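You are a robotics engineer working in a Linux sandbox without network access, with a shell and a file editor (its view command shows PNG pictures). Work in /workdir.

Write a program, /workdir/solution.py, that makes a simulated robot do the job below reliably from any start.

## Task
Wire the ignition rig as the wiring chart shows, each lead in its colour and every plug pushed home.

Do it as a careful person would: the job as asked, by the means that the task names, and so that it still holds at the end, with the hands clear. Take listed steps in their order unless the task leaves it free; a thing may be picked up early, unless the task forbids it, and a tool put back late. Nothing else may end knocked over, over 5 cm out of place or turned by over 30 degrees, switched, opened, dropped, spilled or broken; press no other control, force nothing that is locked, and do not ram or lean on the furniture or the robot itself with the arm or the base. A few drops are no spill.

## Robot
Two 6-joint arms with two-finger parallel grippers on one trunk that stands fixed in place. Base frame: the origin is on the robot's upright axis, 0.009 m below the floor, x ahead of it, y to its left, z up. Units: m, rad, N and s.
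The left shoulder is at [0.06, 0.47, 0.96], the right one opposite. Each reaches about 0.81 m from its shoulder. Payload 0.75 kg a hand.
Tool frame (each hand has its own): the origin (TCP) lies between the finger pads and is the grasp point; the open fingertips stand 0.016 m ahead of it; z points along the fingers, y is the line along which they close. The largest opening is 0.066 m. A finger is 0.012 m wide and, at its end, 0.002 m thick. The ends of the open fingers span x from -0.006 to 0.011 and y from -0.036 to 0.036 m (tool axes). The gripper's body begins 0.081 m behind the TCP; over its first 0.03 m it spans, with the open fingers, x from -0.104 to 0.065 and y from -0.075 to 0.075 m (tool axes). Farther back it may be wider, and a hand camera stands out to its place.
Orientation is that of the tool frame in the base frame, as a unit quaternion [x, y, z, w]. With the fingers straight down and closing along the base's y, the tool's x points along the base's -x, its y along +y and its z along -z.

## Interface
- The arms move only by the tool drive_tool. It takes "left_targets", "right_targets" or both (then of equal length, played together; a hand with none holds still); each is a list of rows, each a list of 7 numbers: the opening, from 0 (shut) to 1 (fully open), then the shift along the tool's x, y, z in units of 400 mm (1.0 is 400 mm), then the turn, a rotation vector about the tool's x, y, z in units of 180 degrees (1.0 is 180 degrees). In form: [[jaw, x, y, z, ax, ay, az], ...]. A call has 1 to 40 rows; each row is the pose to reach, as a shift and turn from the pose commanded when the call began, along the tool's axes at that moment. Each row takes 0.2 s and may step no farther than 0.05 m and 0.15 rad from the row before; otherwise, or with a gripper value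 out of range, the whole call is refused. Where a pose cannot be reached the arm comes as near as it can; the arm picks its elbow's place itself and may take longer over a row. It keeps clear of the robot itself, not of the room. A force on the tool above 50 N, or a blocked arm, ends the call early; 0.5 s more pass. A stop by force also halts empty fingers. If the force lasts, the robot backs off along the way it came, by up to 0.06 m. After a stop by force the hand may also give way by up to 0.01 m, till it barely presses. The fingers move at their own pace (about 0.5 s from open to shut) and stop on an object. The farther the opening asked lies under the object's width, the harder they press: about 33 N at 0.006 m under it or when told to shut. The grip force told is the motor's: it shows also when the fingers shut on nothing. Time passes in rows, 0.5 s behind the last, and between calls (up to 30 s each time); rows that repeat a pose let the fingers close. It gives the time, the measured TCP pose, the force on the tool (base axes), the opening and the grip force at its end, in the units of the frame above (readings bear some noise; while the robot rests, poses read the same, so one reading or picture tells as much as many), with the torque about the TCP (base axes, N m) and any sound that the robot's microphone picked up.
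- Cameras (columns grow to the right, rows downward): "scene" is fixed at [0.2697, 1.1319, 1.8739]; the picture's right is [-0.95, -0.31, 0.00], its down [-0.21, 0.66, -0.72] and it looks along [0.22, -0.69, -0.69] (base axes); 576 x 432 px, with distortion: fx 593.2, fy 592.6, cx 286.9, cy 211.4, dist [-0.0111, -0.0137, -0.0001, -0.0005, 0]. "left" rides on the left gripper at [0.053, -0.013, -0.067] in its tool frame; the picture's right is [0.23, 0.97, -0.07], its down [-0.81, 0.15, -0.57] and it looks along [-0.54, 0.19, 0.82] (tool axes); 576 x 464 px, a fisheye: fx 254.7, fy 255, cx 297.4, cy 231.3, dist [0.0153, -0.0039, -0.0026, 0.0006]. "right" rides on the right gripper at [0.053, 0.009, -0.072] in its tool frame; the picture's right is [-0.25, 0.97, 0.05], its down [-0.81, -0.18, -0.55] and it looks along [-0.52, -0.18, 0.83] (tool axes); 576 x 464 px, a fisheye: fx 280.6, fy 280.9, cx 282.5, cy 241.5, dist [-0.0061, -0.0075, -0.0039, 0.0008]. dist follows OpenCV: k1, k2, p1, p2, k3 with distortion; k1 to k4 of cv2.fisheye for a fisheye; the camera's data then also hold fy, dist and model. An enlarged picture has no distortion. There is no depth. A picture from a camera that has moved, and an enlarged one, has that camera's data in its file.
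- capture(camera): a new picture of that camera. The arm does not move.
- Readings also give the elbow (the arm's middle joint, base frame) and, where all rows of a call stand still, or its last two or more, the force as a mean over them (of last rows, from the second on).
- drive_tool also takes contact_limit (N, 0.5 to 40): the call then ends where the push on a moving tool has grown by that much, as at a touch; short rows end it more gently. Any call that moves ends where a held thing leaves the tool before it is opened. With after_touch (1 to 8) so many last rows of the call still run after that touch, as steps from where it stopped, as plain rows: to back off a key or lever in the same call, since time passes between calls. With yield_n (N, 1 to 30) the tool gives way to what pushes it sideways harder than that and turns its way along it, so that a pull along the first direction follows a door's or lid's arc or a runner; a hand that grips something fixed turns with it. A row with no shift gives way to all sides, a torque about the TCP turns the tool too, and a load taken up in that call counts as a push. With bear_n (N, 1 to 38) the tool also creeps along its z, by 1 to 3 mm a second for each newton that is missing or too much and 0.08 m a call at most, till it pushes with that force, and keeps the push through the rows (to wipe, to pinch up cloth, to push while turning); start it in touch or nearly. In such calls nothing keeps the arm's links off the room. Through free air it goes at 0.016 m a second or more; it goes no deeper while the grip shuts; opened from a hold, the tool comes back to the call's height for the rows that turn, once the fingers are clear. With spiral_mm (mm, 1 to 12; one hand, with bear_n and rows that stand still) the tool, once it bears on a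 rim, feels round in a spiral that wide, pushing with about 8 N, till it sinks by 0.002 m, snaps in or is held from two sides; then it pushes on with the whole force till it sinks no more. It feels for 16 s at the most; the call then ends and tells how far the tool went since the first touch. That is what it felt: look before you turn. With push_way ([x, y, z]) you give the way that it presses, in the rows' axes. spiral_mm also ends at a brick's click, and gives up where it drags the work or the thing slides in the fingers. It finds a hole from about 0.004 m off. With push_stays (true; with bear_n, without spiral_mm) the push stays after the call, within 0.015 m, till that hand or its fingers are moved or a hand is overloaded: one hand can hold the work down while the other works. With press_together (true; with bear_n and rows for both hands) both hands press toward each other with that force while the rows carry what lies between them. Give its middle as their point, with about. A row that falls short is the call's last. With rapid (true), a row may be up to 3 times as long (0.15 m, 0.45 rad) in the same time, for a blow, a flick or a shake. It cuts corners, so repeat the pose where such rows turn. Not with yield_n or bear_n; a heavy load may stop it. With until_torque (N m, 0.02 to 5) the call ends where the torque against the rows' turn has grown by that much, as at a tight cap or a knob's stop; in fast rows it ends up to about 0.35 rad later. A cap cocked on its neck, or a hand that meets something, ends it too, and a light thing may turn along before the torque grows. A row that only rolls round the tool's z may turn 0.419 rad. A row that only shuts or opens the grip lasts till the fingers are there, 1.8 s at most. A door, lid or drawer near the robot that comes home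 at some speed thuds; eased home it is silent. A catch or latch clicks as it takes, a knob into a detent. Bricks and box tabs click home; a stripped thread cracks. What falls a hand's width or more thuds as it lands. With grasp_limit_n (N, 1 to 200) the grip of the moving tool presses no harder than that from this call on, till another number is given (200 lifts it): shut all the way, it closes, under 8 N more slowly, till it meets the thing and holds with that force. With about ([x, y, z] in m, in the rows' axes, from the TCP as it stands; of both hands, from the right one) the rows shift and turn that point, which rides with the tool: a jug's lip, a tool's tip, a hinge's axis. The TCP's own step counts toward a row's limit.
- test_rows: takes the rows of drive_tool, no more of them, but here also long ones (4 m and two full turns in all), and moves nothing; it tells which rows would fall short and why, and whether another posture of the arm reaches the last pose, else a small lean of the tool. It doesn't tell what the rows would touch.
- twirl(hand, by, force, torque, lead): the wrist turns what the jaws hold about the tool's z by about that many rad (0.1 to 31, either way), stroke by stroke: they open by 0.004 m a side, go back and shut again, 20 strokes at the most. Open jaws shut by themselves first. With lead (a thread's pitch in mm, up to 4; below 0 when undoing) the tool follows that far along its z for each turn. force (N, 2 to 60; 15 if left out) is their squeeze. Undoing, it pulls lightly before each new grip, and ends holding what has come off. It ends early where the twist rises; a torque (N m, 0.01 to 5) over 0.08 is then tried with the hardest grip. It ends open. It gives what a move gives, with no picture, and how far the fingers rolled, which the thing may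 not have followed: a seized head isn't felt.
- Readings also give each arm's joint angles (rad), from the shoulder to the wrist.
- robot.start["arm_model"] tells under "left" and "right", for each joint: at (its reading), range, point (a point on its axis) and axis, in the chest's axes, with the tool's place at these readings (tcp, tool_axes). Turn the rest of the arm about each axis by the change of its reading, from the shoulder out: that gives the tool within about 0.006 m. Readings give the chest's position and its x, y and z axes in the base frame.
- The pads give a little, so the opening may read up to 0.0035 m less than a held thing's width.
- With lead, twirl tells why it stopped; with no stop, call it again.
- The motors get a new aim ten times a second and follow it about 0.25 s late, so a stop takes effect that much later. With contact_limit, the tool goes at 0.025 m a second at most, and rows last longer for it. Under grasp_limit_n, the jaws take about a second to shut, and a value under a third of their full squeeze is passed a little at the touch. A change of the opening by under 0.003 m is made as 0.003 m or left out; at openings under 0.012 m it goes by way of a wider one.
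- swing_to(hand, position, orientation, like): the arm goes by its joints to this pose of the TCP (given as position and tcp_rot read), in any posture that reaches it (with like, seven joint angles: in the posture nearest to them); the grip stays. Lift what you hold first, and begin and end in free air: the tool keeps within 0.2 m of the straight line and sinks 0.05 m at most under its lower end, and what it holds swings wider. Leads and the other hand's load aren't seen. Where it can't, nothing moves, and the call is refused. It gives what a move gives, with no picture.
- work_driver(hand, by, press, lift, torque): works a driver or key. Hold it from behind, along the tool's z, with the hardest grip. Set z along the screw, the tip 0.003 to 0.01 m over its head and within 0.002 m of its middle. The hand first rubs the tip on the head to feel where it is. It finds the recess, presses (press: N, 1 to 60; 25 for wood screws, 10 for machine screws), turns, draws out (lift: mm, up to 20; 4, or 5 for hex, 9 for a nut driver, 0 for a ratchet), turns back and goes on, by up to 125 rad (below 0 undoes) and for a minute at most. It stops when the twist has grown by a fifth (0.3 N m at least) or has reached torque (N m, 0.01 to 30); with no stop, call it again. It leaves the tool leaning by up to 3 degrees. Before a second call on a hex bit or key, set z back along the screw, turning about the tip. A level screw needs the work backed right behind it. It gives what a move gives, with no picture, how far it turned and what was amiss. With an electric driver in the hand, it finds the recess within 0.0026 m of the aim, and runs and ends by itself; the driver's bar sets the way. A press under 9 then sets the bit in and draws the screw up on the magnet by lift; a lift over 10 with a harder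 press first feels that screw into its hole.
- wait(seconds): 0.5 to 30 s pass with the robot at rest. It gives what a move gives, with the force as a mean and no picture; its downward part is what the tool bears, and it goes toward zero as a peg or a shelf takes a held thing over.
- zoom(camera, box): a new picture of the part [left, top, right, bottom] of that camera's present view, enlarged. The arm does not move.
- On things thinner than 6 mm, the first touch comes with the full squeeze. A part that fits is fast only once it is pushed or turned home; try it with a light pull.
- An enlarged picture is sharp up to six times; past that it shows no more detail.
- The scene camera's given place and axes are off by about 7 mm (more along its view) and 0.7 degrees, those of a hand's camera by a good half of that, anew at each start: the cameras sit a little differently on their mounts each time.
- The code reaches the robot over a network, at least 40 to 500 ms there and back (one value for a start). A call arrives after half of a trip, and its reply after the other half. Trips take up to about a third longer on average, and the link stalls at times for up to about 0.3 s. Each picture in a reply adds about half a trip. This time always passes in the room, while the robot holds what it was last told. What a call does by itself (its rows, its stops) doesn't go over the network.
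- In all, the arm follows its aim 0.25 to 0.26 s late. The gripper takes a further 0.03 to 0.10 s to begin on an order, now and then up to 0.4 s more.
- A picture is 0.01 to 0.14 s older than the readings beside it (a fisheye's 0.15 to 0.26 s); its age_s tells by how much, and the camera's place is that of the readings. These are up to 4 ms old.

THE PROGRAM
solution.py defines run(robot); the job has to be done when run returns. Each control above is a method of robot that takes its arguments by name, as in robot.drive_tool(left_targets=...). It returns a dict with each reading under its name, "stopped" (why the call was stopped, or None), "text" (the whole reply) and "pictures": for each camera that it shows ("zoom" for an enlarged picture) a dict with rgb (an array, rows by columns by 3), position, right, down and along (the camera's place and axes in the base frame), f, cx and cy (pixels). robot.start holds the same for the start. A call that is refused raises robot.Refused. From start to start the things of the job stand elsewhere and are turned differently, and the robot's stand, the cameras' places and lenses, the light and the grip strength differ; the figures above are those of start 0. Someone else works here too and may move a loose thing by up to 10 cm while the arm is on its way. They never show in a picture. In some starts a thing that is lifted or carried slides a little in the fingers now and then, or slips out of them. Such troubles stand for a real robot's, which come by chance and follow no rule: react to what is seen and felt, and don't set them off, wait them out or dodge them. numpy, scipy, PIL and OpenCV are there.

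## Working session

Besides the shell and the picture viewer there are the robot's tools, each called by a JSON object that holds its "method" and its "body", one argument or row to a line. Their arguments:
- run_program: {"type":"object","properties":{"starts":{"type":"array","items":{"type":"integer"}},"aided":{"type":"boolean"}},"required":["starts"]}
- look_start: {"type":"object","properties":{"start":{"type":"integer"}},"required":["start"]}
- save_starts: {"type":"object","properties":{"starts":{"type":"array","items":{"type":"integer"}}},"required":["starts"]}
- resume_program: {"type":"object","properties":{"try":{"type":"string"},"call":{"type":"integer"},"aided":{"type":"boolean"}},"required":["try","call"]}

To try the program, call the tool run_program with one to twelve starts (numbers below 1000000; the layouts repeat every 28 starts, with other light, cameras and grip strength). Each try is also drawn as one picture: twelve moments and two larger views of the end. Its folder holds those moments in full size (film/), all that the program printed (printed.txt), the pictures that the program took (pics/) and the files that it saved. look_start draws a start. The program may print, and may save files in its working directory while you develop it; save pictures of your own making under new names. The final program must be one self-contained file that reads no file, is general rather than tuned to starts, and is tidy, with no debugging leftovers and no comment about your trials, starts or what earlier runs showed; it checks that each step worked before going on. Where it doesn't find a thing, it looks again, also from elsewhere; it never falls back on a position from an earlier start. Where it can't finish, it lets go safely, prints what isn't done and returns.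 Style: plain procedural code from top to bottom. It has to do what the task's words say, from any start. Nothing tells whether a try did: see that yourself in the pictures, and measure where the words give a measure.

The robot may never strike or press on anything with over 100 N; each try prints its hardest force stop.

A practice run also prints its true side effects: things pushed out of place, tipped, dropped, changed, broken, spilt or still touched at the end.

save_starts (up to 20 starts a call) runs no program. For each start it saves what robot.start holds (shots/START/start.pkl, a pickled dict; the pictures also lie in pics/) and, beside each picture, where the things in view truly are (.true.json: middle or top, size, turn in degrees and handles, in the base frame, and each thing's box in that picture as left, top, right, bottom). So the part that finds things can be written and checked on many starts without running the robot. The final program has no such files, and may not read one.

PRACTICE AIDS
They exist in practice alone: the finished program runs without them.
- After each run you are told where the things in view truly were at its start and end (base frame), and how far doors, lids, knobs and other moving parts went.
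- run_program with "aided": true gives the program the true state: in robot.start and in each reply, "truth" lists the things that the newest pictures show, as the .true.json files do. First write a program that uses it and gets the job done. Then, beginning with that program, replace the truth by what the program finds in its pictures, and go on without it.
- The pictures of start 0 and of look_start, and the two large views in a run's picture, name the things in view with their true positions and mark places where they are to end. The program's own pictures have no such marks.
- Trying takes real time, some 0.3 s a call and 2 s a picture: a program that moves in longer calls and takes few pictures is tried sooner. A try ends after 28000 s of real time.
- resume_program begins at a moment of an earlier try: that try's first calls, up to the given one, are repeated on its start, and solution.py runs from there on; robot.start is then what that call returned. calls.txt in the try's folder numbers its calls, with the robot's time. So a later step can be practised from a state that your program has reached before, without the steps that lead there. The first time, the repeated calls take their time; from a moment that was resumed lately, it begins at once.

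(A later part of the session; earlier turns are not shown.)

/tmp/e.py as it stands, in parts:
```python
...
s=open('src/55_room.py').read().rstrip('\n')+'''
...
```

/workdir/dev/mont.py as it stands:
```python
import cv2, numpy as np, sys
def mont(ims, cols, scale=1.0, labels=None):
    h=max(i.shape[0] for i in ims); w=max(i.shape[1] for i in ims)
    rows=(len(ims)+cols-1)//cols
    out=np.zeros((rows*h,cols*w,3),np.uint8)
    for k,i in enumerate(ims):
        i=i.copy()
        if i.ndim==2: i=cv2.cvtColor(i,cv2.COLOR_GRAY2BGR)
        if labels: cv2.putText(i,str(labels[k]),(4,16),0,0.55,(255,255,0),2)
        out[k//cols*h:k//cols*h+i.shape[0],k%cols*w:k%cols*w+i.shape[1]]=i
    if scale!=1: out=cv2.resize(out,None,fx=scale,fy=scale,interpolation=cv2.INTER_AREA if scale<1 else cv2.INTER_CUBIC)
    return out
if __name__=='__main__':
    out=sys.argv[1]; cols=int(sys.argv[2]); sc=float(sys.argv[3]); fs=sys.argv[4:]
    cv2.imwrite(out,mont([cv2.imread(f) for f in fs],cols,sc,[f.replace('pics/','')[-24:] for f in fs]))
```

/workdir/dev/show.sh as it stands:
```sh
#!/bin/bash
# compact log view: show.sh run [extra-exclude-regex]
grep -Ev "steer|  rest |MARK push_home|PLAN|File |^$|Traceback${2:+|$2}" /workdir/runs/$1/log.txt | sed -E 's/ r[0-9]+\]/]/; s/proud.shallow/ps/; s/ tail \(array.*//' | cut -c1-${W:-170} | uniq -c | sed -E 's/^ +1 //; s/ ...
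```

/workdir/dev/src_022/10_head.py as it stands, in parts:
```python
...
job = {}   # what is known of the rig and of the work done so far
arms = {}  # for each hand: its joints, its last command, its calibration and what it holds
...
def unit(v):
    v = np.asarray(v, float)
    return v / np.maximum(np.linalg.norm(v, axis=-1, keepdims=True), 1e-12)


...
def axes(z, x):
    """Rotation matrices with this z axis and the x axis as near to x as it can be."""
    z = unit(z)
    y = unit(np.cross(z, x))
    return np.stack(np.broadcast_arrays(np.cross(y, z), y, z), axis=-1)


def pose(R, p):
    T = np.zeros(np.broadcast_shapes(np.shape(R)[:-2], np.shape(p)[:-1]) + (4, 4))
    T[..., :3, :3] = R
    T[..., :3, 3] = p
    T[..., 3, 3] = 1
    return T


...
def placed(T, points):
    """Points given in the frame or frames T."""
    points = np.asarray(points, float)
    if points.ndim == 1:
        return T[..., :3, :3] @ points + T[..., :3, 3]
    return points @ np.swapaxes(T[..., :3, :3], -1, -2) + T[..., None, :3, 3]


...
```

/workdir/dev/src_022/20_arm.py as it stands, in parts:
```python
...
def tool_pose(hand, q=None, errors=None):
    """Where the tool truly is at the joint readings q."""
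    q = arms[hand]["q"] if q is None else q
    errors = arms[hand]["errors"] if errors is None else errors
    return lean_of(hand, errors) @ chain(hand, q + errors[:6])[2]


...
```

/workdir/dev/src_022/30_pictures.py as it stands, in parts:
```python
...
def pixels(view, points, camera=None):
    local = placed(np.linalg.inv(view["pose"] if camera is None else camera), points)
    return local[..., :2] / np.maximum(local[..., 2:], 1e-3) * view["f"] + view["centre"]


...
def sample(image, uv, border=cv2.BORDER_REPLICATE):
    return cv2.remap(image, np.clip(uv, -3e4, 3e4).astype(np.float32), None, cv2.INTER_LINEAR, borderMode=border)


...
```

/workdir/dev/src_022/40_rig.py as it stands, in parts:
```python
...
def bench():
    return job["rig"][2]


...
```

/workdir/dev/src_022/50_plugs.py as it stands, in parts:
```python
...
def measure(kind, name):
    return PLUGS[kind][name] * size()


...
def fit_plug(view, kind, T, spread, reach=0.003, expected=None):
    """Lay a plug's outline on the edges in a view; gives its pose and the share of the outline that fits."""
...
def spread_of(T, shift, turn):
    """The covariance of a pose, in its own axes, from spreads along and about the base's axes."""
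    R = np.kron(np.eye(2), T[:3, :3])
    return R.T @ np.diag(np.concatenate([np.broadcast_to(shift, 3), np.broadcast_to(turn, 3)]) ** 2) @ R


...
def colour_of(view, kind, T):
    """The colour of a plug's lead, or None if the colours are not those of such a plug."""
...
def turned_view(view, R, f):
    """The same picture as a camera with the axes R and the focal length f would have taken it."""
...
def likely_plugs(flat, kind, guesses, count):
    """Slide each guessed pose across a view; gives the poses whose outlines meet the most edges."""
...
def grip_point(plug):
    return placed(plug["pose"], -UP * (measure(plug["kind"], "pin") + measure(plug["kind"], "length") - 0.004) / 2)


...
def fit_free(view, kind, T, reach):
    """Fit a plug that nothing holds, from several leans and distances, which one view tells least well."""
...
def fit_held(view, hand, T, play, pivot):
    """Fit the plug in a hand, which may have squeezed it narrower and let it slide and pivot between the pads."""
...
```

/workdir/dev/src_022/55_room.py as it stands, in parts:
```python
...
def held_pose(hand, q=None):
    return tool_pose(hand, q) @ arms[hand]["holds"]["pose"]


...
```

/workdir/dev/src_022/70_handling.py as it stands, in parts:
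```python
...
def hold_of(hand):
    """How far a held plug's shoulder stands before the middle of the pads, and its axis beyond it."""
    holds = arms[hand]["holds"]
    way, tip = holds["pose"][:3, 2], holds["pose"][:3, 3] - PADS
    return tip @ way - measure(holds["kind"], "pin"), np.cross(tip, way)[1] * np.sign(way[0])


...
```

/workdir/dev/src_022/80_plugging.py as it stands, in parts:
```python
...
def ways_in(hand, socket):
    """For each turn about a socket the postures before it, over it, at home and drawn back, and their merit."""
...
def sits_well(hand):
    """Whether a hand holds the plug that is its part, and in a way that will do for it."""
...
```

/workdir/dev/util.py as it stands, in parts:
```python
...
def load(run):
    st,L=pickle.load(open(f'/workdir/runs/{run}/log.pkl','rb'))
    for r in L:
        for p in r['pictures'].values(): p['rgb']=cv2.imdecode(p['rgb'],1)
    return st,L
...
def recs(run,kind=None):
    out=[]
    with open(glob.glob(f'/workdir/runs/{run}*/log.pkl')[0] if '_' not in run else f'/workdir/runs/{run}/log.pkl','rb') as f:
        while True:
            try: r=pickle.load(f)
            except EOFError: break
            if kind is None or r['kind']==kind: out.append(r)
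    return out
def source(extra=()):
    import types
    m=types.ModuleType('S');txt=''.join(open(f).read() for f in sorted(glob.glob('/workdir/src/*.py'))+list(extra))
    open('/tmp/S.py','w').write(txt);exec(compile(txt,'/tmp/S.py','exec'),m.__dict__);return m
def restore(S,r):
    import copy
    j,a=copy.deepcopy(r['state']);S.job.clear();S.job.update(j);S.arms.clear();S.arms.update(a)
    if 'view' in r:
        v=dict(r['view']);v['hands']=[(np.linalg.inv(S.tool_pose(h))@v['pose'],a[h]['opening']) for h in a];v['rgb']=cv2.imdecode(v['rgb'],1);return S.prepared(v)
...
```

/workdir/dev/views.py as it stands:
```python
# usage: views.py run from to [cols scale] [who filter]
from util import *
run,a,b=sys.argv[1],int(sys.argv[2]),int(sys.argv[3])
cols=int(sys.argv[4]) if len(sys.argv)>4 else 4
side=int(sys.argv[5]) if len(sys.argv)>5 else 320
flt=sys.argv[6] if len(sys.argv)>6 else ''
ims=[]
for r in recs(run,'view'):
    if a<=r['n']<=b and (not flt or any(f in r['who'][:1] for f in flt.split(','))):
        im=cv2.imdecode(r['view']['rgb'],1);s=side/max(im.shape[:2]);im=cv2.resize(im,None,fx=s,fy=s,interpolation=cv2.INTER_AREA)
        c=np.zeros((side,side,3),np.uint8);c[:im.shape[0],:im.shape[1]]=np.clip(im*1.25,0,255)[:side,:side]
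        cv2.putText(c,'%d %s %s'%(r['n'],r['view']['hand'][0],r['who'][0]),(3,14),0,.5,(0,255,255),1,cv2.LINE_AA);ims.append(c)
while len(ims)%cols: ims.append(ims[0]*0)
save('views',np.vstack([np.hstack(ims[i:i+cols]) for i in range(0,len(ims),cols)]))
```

View /workdir/v/a.png

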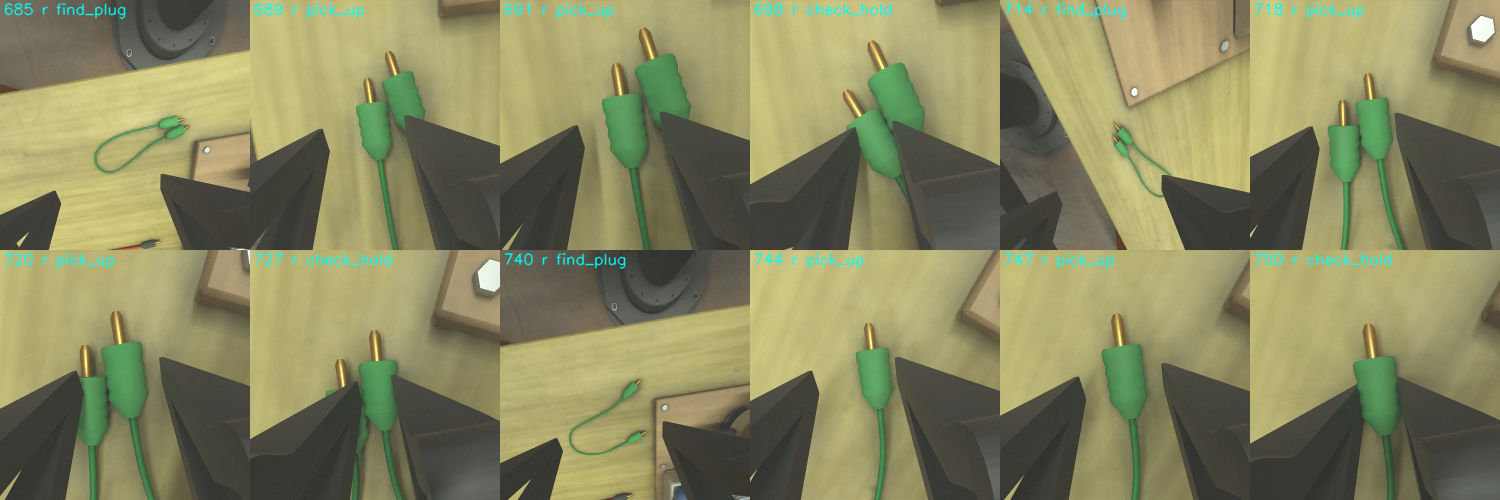

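View /workdir/v/b.png

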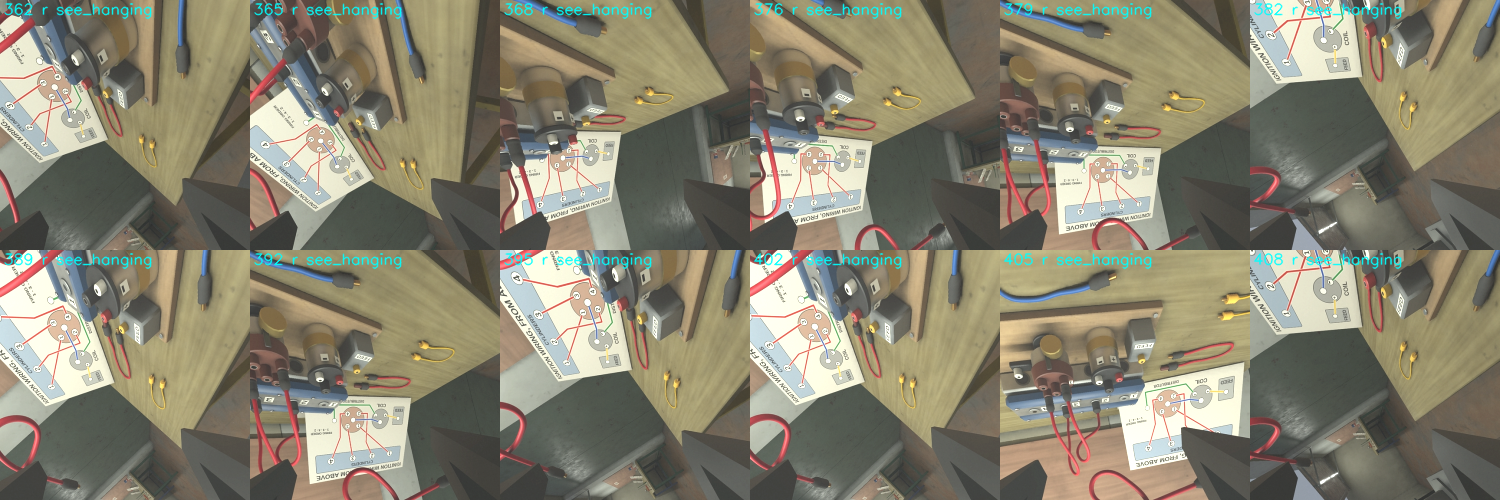

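View /workdir/v/c.png

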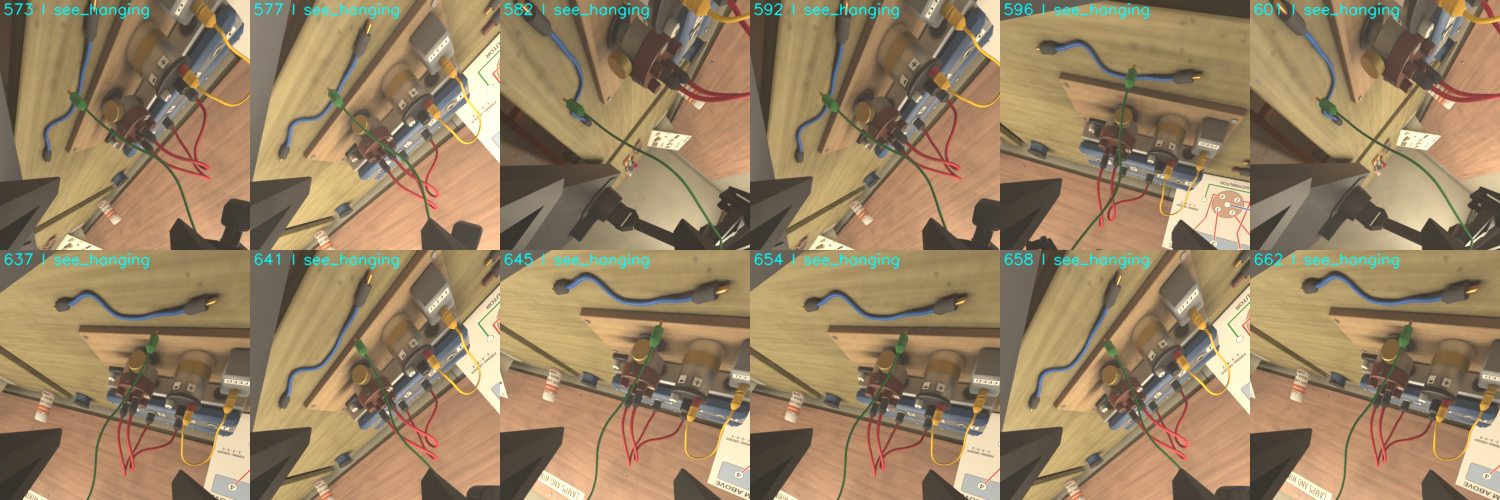

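```bash
cd /workdir/dev && cat > t8.py <<'E'
from util import *
S=source()
for r in recs('022_start7','view'):
    if r['who'][0]=='see_hanging' and 551<r['n']<650:
        v=restore(S,r);near=r['target'];kind='bullet'
        eye = v["pose"][:3, 3]
        R = S.axes((near - eye) * [1, 1, 0], S.UP)
        flat = S.turned_view(v, R, min((near - eye) @ R[:, 2] / 0.0014, v["f"]))
        ways = [S.unit(R @ [-1, aside, away]) for aside in np.tan(np.radians(np.arange(-50, 51, 10))) for away in (-0.5, 0, 0.5)]
        guesses = [S.pose(S.axes(way, R[:, 2]), eye + (near - eye) * 1.13 ** k + way * 0.025) for way in ways for k in range(-4, 4)]
        out=[]
        for T in S.likely_plugs(flat, kind, guesses, 12):
            T, fit = S.fit_plug(v, kind, T, S.spread_of(T, 0.03, 0.3))
            rgb=S.sample(v['smooth'],S.pixels(v,S.placed(T,-S.UP*.022))[None,None])[0,0]
            out.append('%.2f %s %s %s|'%(fit,S.colour_of(v,kind,T),np.round((T[:3,3]-near)*100).astype(int),rgb.astype(int)))
        print(r['n'],len(out),*out[:3])
E
python3 t8.py; cd ..; grep -h "hangs off" runs/022_*/log.txt | sed -E 's/.*hangs off //; s/tail.*array\(\[(.*)\]\)\)/ \1/' | sort
```

```text
573 11 0.98 yellow [13  5 -3] [123  91  47]| 0.89 yellow [13  5 -3] [123  91  47]| 0.45 yellow [15  4 -3] [122  90  47]|
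577 11 0.86 yellow [13  5 -3] [142 106  56]| 0.40 yellow [ 9  5 -1] [147 109  57]| 0.97 yellow [13  5 -3] [142 106  56]|
582 5 0.66 green [ -2  -2 -10] [53 69 43]| 0.94 green [ -2  -1 -11] [54 69 44]| 0.95 green [ -2  -2 -11] [54 69 44]|
592 11 0.95 yellow [13  5 -3] [125  92  47]| 0.32 yellow [13  4 -2] [125  92  47]| 0.43 yellow [15  3 -3] [126  93  47]|
596 10 0.41 yellow [ 9  5 -1] [122  91  46]| 0.97 yellow [13  5 -3] [119  89  46]| 0.97 yellow [13  5 -3] [119  89  46]|
601 5 0.52 green [ -1  -1 -10] [59 76 49]| 0.92 green [ -1  -2 -11] [60 77 49]| 0.65 green [-1  4 -7] [59 75 49]|
637 9 0.95 yellow [13  5 -3] [120  88  44]| 0.88 yellow [13  5 -3] [120  88  44]| 0.95 yellow [13  5 -3] [120  88  44]|
641 12 0.59 green [  4  -1 -11] [60 75 48]| 0.68 green [  5  -1 -11] [61 76 48]| 0.53 green [  5  -1 -11] [61 75 48]|
645 10 1.00 yellow [13  5 -3] [129  96  49]| 0.51 yellow [15  4 -3] [129  95  48]| 0.41 yellow [15  3 -2] [133  99  50]|
blue -10.2 18.3 -8.3  -0.63  , -0.6251, -0.4609
blue -13.9 -20.4 0.2  -0.4128, -0.9089, -0.0586
blue -16.0 4.5 -9.7  -0.2606, -0.8102, -0.525 
blue -17.1 -3.0 -24.5  -0.4772, -0.5353, -0.6969
green -14.4 -7.3 -76.5   0.8732,  0.3005, -0.3837
green -7.7 -7.9 -73.9   0.852 ,  0.3516, -0.388 
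green 19.7 -24.4 -60.7  -0.2551,  0.8219, -0.5094
green 34.2 -21.3 -69.4  -0.4964,  0.8566,  0.1407
red -12.5 -29.8 8.2   0.9732,  0.1181, -0.1972
red -20.6 29.2 -9.4   0.5405, -0.2426, -0.8056
red -31.6 2.1 -11.6   0.5474, -0.2345, -0.8034
red -37.5 11.5 -20.7   0.5494, -0.2313, -0.8029
red -5.8 23.0 5.5   0.9501, -0.1786, -0.2557
red -5.8 28.2 9.5   0.9511, -0.1833, -0.2487
red -57.0 1.3 -25.9   0.5454, -0.2333, -0.805 
red -7.2 -24.3 9.9   0.9502,  0.1847, -0.2509
red -7.6 18.1 12.8   0.9731, -0.1189, -0.1971
red -78.7 -17.4 -31.3  -0.3689,  0.1204, -0.9216
red -8.8 61.7 138.7  -0.334 , -0.3806, -0.8623
red -82.3 -42.2 -28.8  -0.3738,  0.1158, -0.9202
red -9.5 26.7 8.4   0.9529, -0.1794, -0.2446
red 54.2 -26.3 0.1  -0.4792, -0.8222, -0.307 
red 59.2 -59.7 -4.4  -0.4196, -0.8183, -0.3927
red 81.1 -48.0 14.5  -0.2352, -0.9587, -0.1598
red 86.2 5.3 57.2  -0.2381,  0.9612, -0.1396
yellow -10.1 -8.3 -22.3   0.8655, -0.332 , -0.3751
yellow -10.2 -9.2 -22.8   0.8649, -0.3349, -0.3739
yellow -10.6 -8.3 -22.8   0.8632, -0.3383, -0.3746
yellow -10.7 -8.7 -22.8   0.8645, -0.3369, -0.3731
yellow -11.3 -8.6 -22.8   0.8633, -0.3384, -0.3743
yellow -11.4 -8.7 -22.6   0.8622, -0.34  , -0.3755
yellow -11.5 -8.5 -22.8   0.8623, -0.3408, -0.3747
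yellow -12.9 9.8 -19.1   0.8766, -0.3128, -0.3657
yellow -9.7 -8.6 -22.7   0.8645, -0.3366, -0.3733
yellow -9.8 -8.5 -22.8   0.865 , -0.3358, -0.3729
yellow 22.5 20.6 -30.5  -0.2647, -0.8251, -0.4992
yellow 25.2 18.1 -41.9  -0.2251, -0.7977, -0.5594
yellow 31.1 18.3 -29.7  -0.2713, -0.8187, -0.5061
```

```bash
cd /workdir && grep PLAN runs/022_start3/log.txt | cut -c1-200; W=200 dev/show.sh 022_start3 'bear|mouth|hold_up' | awk -F'[][ ]' '($2>=60 && $2<=106)'; cd dev; cat > t9.py <<'E'
from util import *
S=source()
r=[x for x in recs('022_start3','mark') if x['name'].startswith('let_hang')][0]
restore(S,r);print(S.job['parts'])
for h in S.HANDS:
    q,m=S.ways_in(h,S.job['parts'][h]['socket']);print(h,m.round(1),S.hold_of(h),S.sits_well(h))
E
python3 t9.py; python3 views.py 022_start2 143 149 6 250 check_hold; cp ../v/views.png ../v/a.png;  python3 views.py 022_start2 440 453 6 250 check_hold; cp ../v/views.png ../v/b.png; python3 views.py 022_start2 178 190 6 250 look_at_plug; python3 -c "
import cv2,numpy as np
cv2.imwrite('../v/a.png',np.vstack([cv2.imread('../v/%s.png'%n)[:250] for n in ('a','b','views')]))"
```

```text
[40 106s r101] PLAN yellow r:coil plus 56, l:feed 65 | red r:far right tower 65, l:cylinder 3 48 | red r:far left tower 56, l:cylinder 1 48 | blue r:centre tower 65, l:coil tower 65 | red l:near right
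[62 174s]  hold left seen 0.90 28.4 -0.5 23.9 phi 65.8 open 15.0 ps 18.9 7.6
[66 179s]   hangs off yellow -10.1 -8.3 -22.3
[81 207s]  hold right seen 0.98 31.8 0.3 16.4 phi 64.3 open 15.3 ps 19.0 -1.5
[81 207s] MARK let_hang 
[83 212s] MARK take_hanging right
[89 236s]  hold left seen 0.89 28.4 -0.5 23.9 phi 65.9 open 15.0 ps 18.9 7.6
[93 240s]   hangs off yellow -10.2 -9.2 -22.8
[106 266s]  hold right seen 0.98 29.5 0.6 16.3 phi 64.0 open 15.6 ps 16.8 -0.8
[106 266s] MARK let_hang 
{'right': {'hand': 'right', 'socket': 'coil plus', 'kind': 'bullet', 'merit': np.float64(3.5489916130811645), 'angle': np.float64(0.9773843811168246)}, 'left': {'hand': 'left', 'socket': 'feed', 'kind': 'bullet', 'merit': np.float64(5.61578921519942), 'angle': np.float64(1.1344640137963142)}}
left [ 5.5  5.6  5.6  5.6  5.6  5.4  5.  -inf -inf -inf -inf -inf -inf -inf -inf -inf -inf -inf -inf -inf -inf -inf -inf -inf -inf -inf -inf -inf -inf -inf -inf  5.5  5.6  5.5  5.2  4.9  4.6  4.2 -inf
 -inf -inf -inf -inf  4.2  4.6  4.9  5.2  5.5] (np.float64(0.01888949082688649), np.float64(0.007551054015701135)) True
right [-inf -inf -inf -inf -inf -inf -inf -inf -inf -inf -inf -inf -inf -inf -inf -inf -inf -inf -inf -inf -inf -inf -inf -inf -inf  4.6  4.3 -inf -inf -inf  4.3  4.  -inf -inf -inf -inf -inf -inf -inf
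 -inf -inf -inf -inf -inf -inf -inf -inf -inf] (np.float64(0.018981120950588994), np.float64(-0.0015180076559012344)) False
```

View /workdir/v/a.png

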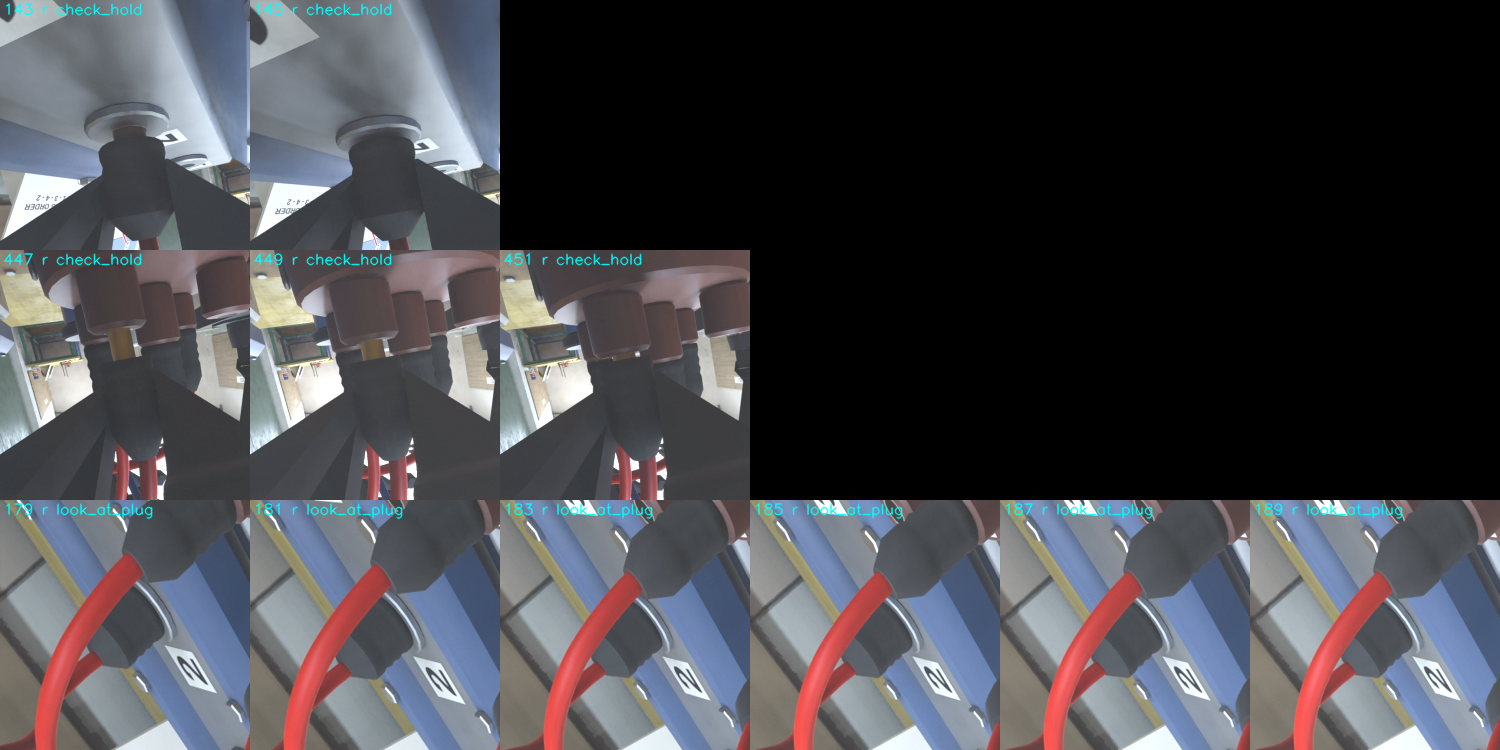

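```bash
cd /workdir/dev && cat > t10.py <<'E'
from util import *
import json
for s in range(28):
    P=[]
    for f in glob.glob(f'../shots/{s}/**/*.true.json',recursive=True):
        d=json.load(open(f));d=d if isinstance(d,list) else d.get('things',d)
        for t in d:
            if t['name'].endswith('plug') and all(np.linalg.norm(np.array(t['middle'])-p)>.003 for _,p in P): P.append((t['name'].split()[0],np.array(t['middle'])))
    far=sorted([(round(float(min(np.hypot(p[0]-.06,p[1]-y) for y in(.47,-.47))),2),n[0]) for n,p in P])[::-1][:3]
    near=sorted([(round(float(np.linalg.norm(p-q))*1000),n[0]+m[0]) for i,(n,p) in enumerate(P) for m,q in P[:i]])[:2]
    print(s,len(P),' '.join('%s%.2f'%(n,d) for d,n in far),' '.join('%s%d'%(n,d) for d,n in near),end=' | ' if s%2==0 else '\n')
E
python3 t10.py; cd ..; grep -h -A1 "MARK pick_up" runs/022_*/log.txt | grep hold | sed -E 's/.*hold //; s/ [-0-9.]+ [-0-9.]+ [-0-9.]+ phi/ phi/; s/proud.shallow//' | awk '{printf "%s %s %s %s %s %s %s; ", $3,$4,$5,$6,$7,$8,$9}'
```

```text
0.91 phi 54.2 open 19.2 17.8 3.9; 0.88 phi 54.1 open 19.2 18.6 4.9; 0.88 phi 67.5 open 14.4 18.7 10.4; 0.74 phi -84.1 open 19.1 16.3 3.1; 0.92 phi 72.2 open 19.2 16.1 3.7; 0.92 phi 66.6 open 13.9 18.6 9.7; 0.89 phi 66.5 open 13.9 18.6 9.7; 0.94 phi 53.9 open 20.8 17.9 4.6; 0.91 phi 54.3 open 20.8 20.0 4.8; 0.76 phi 78.4 open 15.8 15.2 8.3; 0.93 phi -89.9 open 20.8 14.5 4.8; 0.78 phi 95.5 open 21.7 13.8 7.8; 0.92 phi 66.2 open 15.2 21.8 13.3; 0.68 phi -90.0 open 15.0 13.5 8.2; 0.84 phi 54.2 open 19.1 17.7 3.8; 0.89 phi 54.9 open 19.1 17.9 6.5; 0.73 phi 90.1 open 14.3 13.6 6.6; 0.70 phi 96.1 open 19.1 13.6 3.3; 0.82 phi 66.1 open 13.8 17.8 12.4; 0.82 phi 66.6 open 13.9 19.0 7.8; 0.89 phi 66.3 open 15.0 18.8 7.8; 0.90 phi 54.0 open 20.4 17.6 2.4; 0.94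 phi 53.9 open 20.4 16.3 2.0; 0.77 phi 66.1 open 15.6 17.3 6.3; 0.93 phi 54.1 open 20.7 17.1 2.5; 0.50 phi 65.2 open 15.3 15.7 16.3; 0.78 phi 65.9 open 14.3 16.8 17.8; 0.93 phi 66.4 open 15.0 18.7 7.6; 0.90 phi 54.1 open 17.9 18.7 4.4; 0.70 phi 129.7 open 17.9 4.1 -20.6; 0.46 phi 101.8 open 13.8 12.3 6.7; 0.74 phi 90.3 open 17.9 14.1 3.4; phi 90.1 open 9.2 -17.7 3.7 ; 0.90 phi 66.5 open 12.9 20.5 7.8; 0.91 phi 66.7 open 12.9 17.3 8.6; Traceback (most recent call last):
  File "/workdir/dev/t10.py", line 8, in <module>
    if t['name'].endswith('plug') and all(np.linalg.norm(np.array(t['middle'])-p)>.003 for _,p in P): P.append((t['name'].split()[0],np.array(t['middle'])))
                                                                                                                                              ~^^^^^^^^^^
KeyError: 'middle'
```

```bash
cd /workdir/dev && f=$(find ../shots/3 -name "*.true.json" | head -1); head -c 400 $f; sed -i "s/if t\['name'\].endswith('plug') and/t['middle']=next(v for k,v in t.items() if isinstance(v,list) and len(v)==3)\n            if t['name'].endswith('plug') and/" t10.py; echo; python3 t10.py
```

```text
{"time_s": 0.0, "things": [{"name": "red plug lead", "centre": [0.53, 0.53, 0.736], "corners": [[0.581, 0.457, 0.742], [0.536, 0.598, 0.734], [0.498, 0.59, 0.734], [0.509, 0.44, 0.74]], "top_z": 0.743, "box": [238, 128, 281, 161]}, {"name": "short black plug", "centre": [0.511, 0.417, 0.74], "size": [0.018, 0.018, 0.052], "yaw": 64.0, "tilt": 90, "foot_top_z": [0.731, 0.748], "box": [263, 159, 276
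0 10 l0.65 s0.61 l0.54 ls37 ls53 | 1 10 l0.71 s0.66 l0.55 ls27 ls42
2 10 l0.71 s0.66 l0.61 ls46 ls47 | 3 10 l0.71 s0.66 l0.55 ls51 ls52
4 10 l0.72 s0.67 l0.61 ls53 ls58 | 5 10 l0.67 s0.58 l0.50 ls45 ls49
6 10 l0.62 s0.59 l0.51 ls36 ls42 | 7 10 l0.67 s0.62 l0.58 ls49 ls52
8 10 l0.67 s0.65 l0.53 ls38 ls51 | 9 10 l0.72 s0.68 l0.50 ls41 ls49
10 10 l0.67 s0.61 l0.51 ls39 ls49 | 11 10 l0.63 l0.58 s0.56 ls48 ls72
12 10 l0.66 s0.59 l0.56 ls51 ls53 | 13 10 l0.70 s0.64 l0.64 ls46 ls54
14 10 l0.64 s0.59 l0.50 ls52 ls52 | 15 10 l0.64 s0.59 l0.56 ls30 ls32
16 10 l0.67 s0.55 l0.52 ls48 ss62 | 17 10 l0.65 l0.56 s0.55 ls31 ls52
18 10 l0.62 s0.57 l0.51 ls43 ls53 | 19 10 l0.70 s0.64 l0.55 ls52 ls52
20 10 l0.69 s0.64 l0.59 ls53 ls53 | 21 10 l0.60 s0.53 l0.50 ls51 ls53
22 10 l0.66 s0.61 l0.56 ls35 ls53 | 23 10 l0.64 l0.62 s0.56 ls25 ls74
24 10 l0.64 s0.60 l0.54 ls52 ls53 | 25 10 l0.63 l0.61 s0.59 ls47 ls53
26 10 l0.72 s0.67 l0.64 ls36 ls52 | 27 10 l0.67 s0.62 l0.59 ls42 ls52
```

```bash
cd /workdir/dev && cat > t11.py <<'E'
from util import *
S=source()
for run in ('022_start0','022_start18','022_start2'):
  V=recs(run,'view')
  for i,r in enumerate(V):
    if r['who'][:3]==['check_hold','close_on','pick_up']:
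        v=restore(S,r);h=v['hand'];kind=S.arms[h]['holds']['kind'];T0=S.held_pose(h)
        z=lambda T:'%.1f'%((S.grip_point(dict(kind=kind,pose=T))[2]-S.bench()-S.measure(kind,'radius'))*1000)
        tip=S.placed(S.tool_pose(h),[(x,0,.016) for x in(-.006,.011)])[:,2].min()-S.bench()
        T1,f=S.fit_held(v,h,T0,(.004,.001,.004),.2);out=[]
        for k in (2,1):
            v=restore(S,V[i-k]);T,f2=S.fit_free(v,kind,T0,.006);out+=[z(T),'(%.2f)'%f2]
        print(run[4:],h[0],kind,'free',*out,'used',z(T0),'after',z(T1),'(%.2f)'%f,'tips %.1f'%(tip*1000))
E
python3 t11.py
```

```text
start0 l long free -0.1 (0.97) -0.3 (0.96) used -0.5 after -0.5 (0.92) tips 0.4
start0 l long free -1.0 (0.92) -0.9 (0.85) used -0.5 after -1.4 (0.87) tips 0.3
start0 l short free -2.6 (0.99) -2.6 (0.98) used -3.5 after -3.8 (0.88) tips 1.0
start0 r long free -0.5 (0.98) -0.6 (0.94) used -0.6 after -0.7 (0.74) tips 1.1
start0 r long free -0.1 (0.90) -0.4 (0.91) used -0.5 after -0.6 (0.92) tips 0.6
start0 l bullet free -3.3 (0.98) -2.9 (0.99) used -2.9 after -2.8 (0.92) tips 0.5
start0 r bullet free -2.0 (1.00) -1.8 (1.00) used -2.3 after -2.2 (0.88) tips 1.0
start18 l long free -1.6 (0.91) -1.3 (0.88) used -1.5 after -1.4 (0.94) tips 0.8
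start18 l long free -1.5 (0.98) -2.1 (0.95) used -2.4 after -1.7 (0.91) tips 0.6
start18 l short free -3.0 (0.97) -2.6 (0.96) used -2.7 after -2.2 (0.75) tips 2.1
start18 r long free -2.1 (0.98) -2.2 (0.96) used -2.9 after -2.3 (0.93) tips 2.7
start18 r long free -1.5 (0.99) -1.5 (0.96) used -2.7 after -1.7 (0.77) tips 5.5
start18 l bullet free -3.5 (1.00) -3.9 (1.00) used -3.9 after -2.6 (0.92) tips 4.9
start18 r bullet free -3.0 (0.96) -2.9 (0.97) used -3.2 after -3.2 (0.68) tips 1.4
start2 r long free -0.0 (0.98) -0.2 (0.98) used 0.3 after -0.1 (0.83) tips 0.6
start2 l long free -0.4 (0.95) -0.5 (0.99) used 0.8 after -1.3 (0.90) tips 2.0
start2 l short free -1.5 (1.00) -1.5 (0.99) used -2.2 after -7.7 (0.73) tips 1.7
start2 r long free 1.1 (0.94) 1.2 (0.94) used 0.3 after 0.7 (0.70) tips 2.9
start2 l bullet free -1.7 (1.00) -1.5 (1.00) used -3.9 after -1.8 (0.82) tips 4.2
start2 r bullet free -1.5 (0.97) -1.2 (1.00) used -1.2 after -0.7 (0.82) tips 0.7
```

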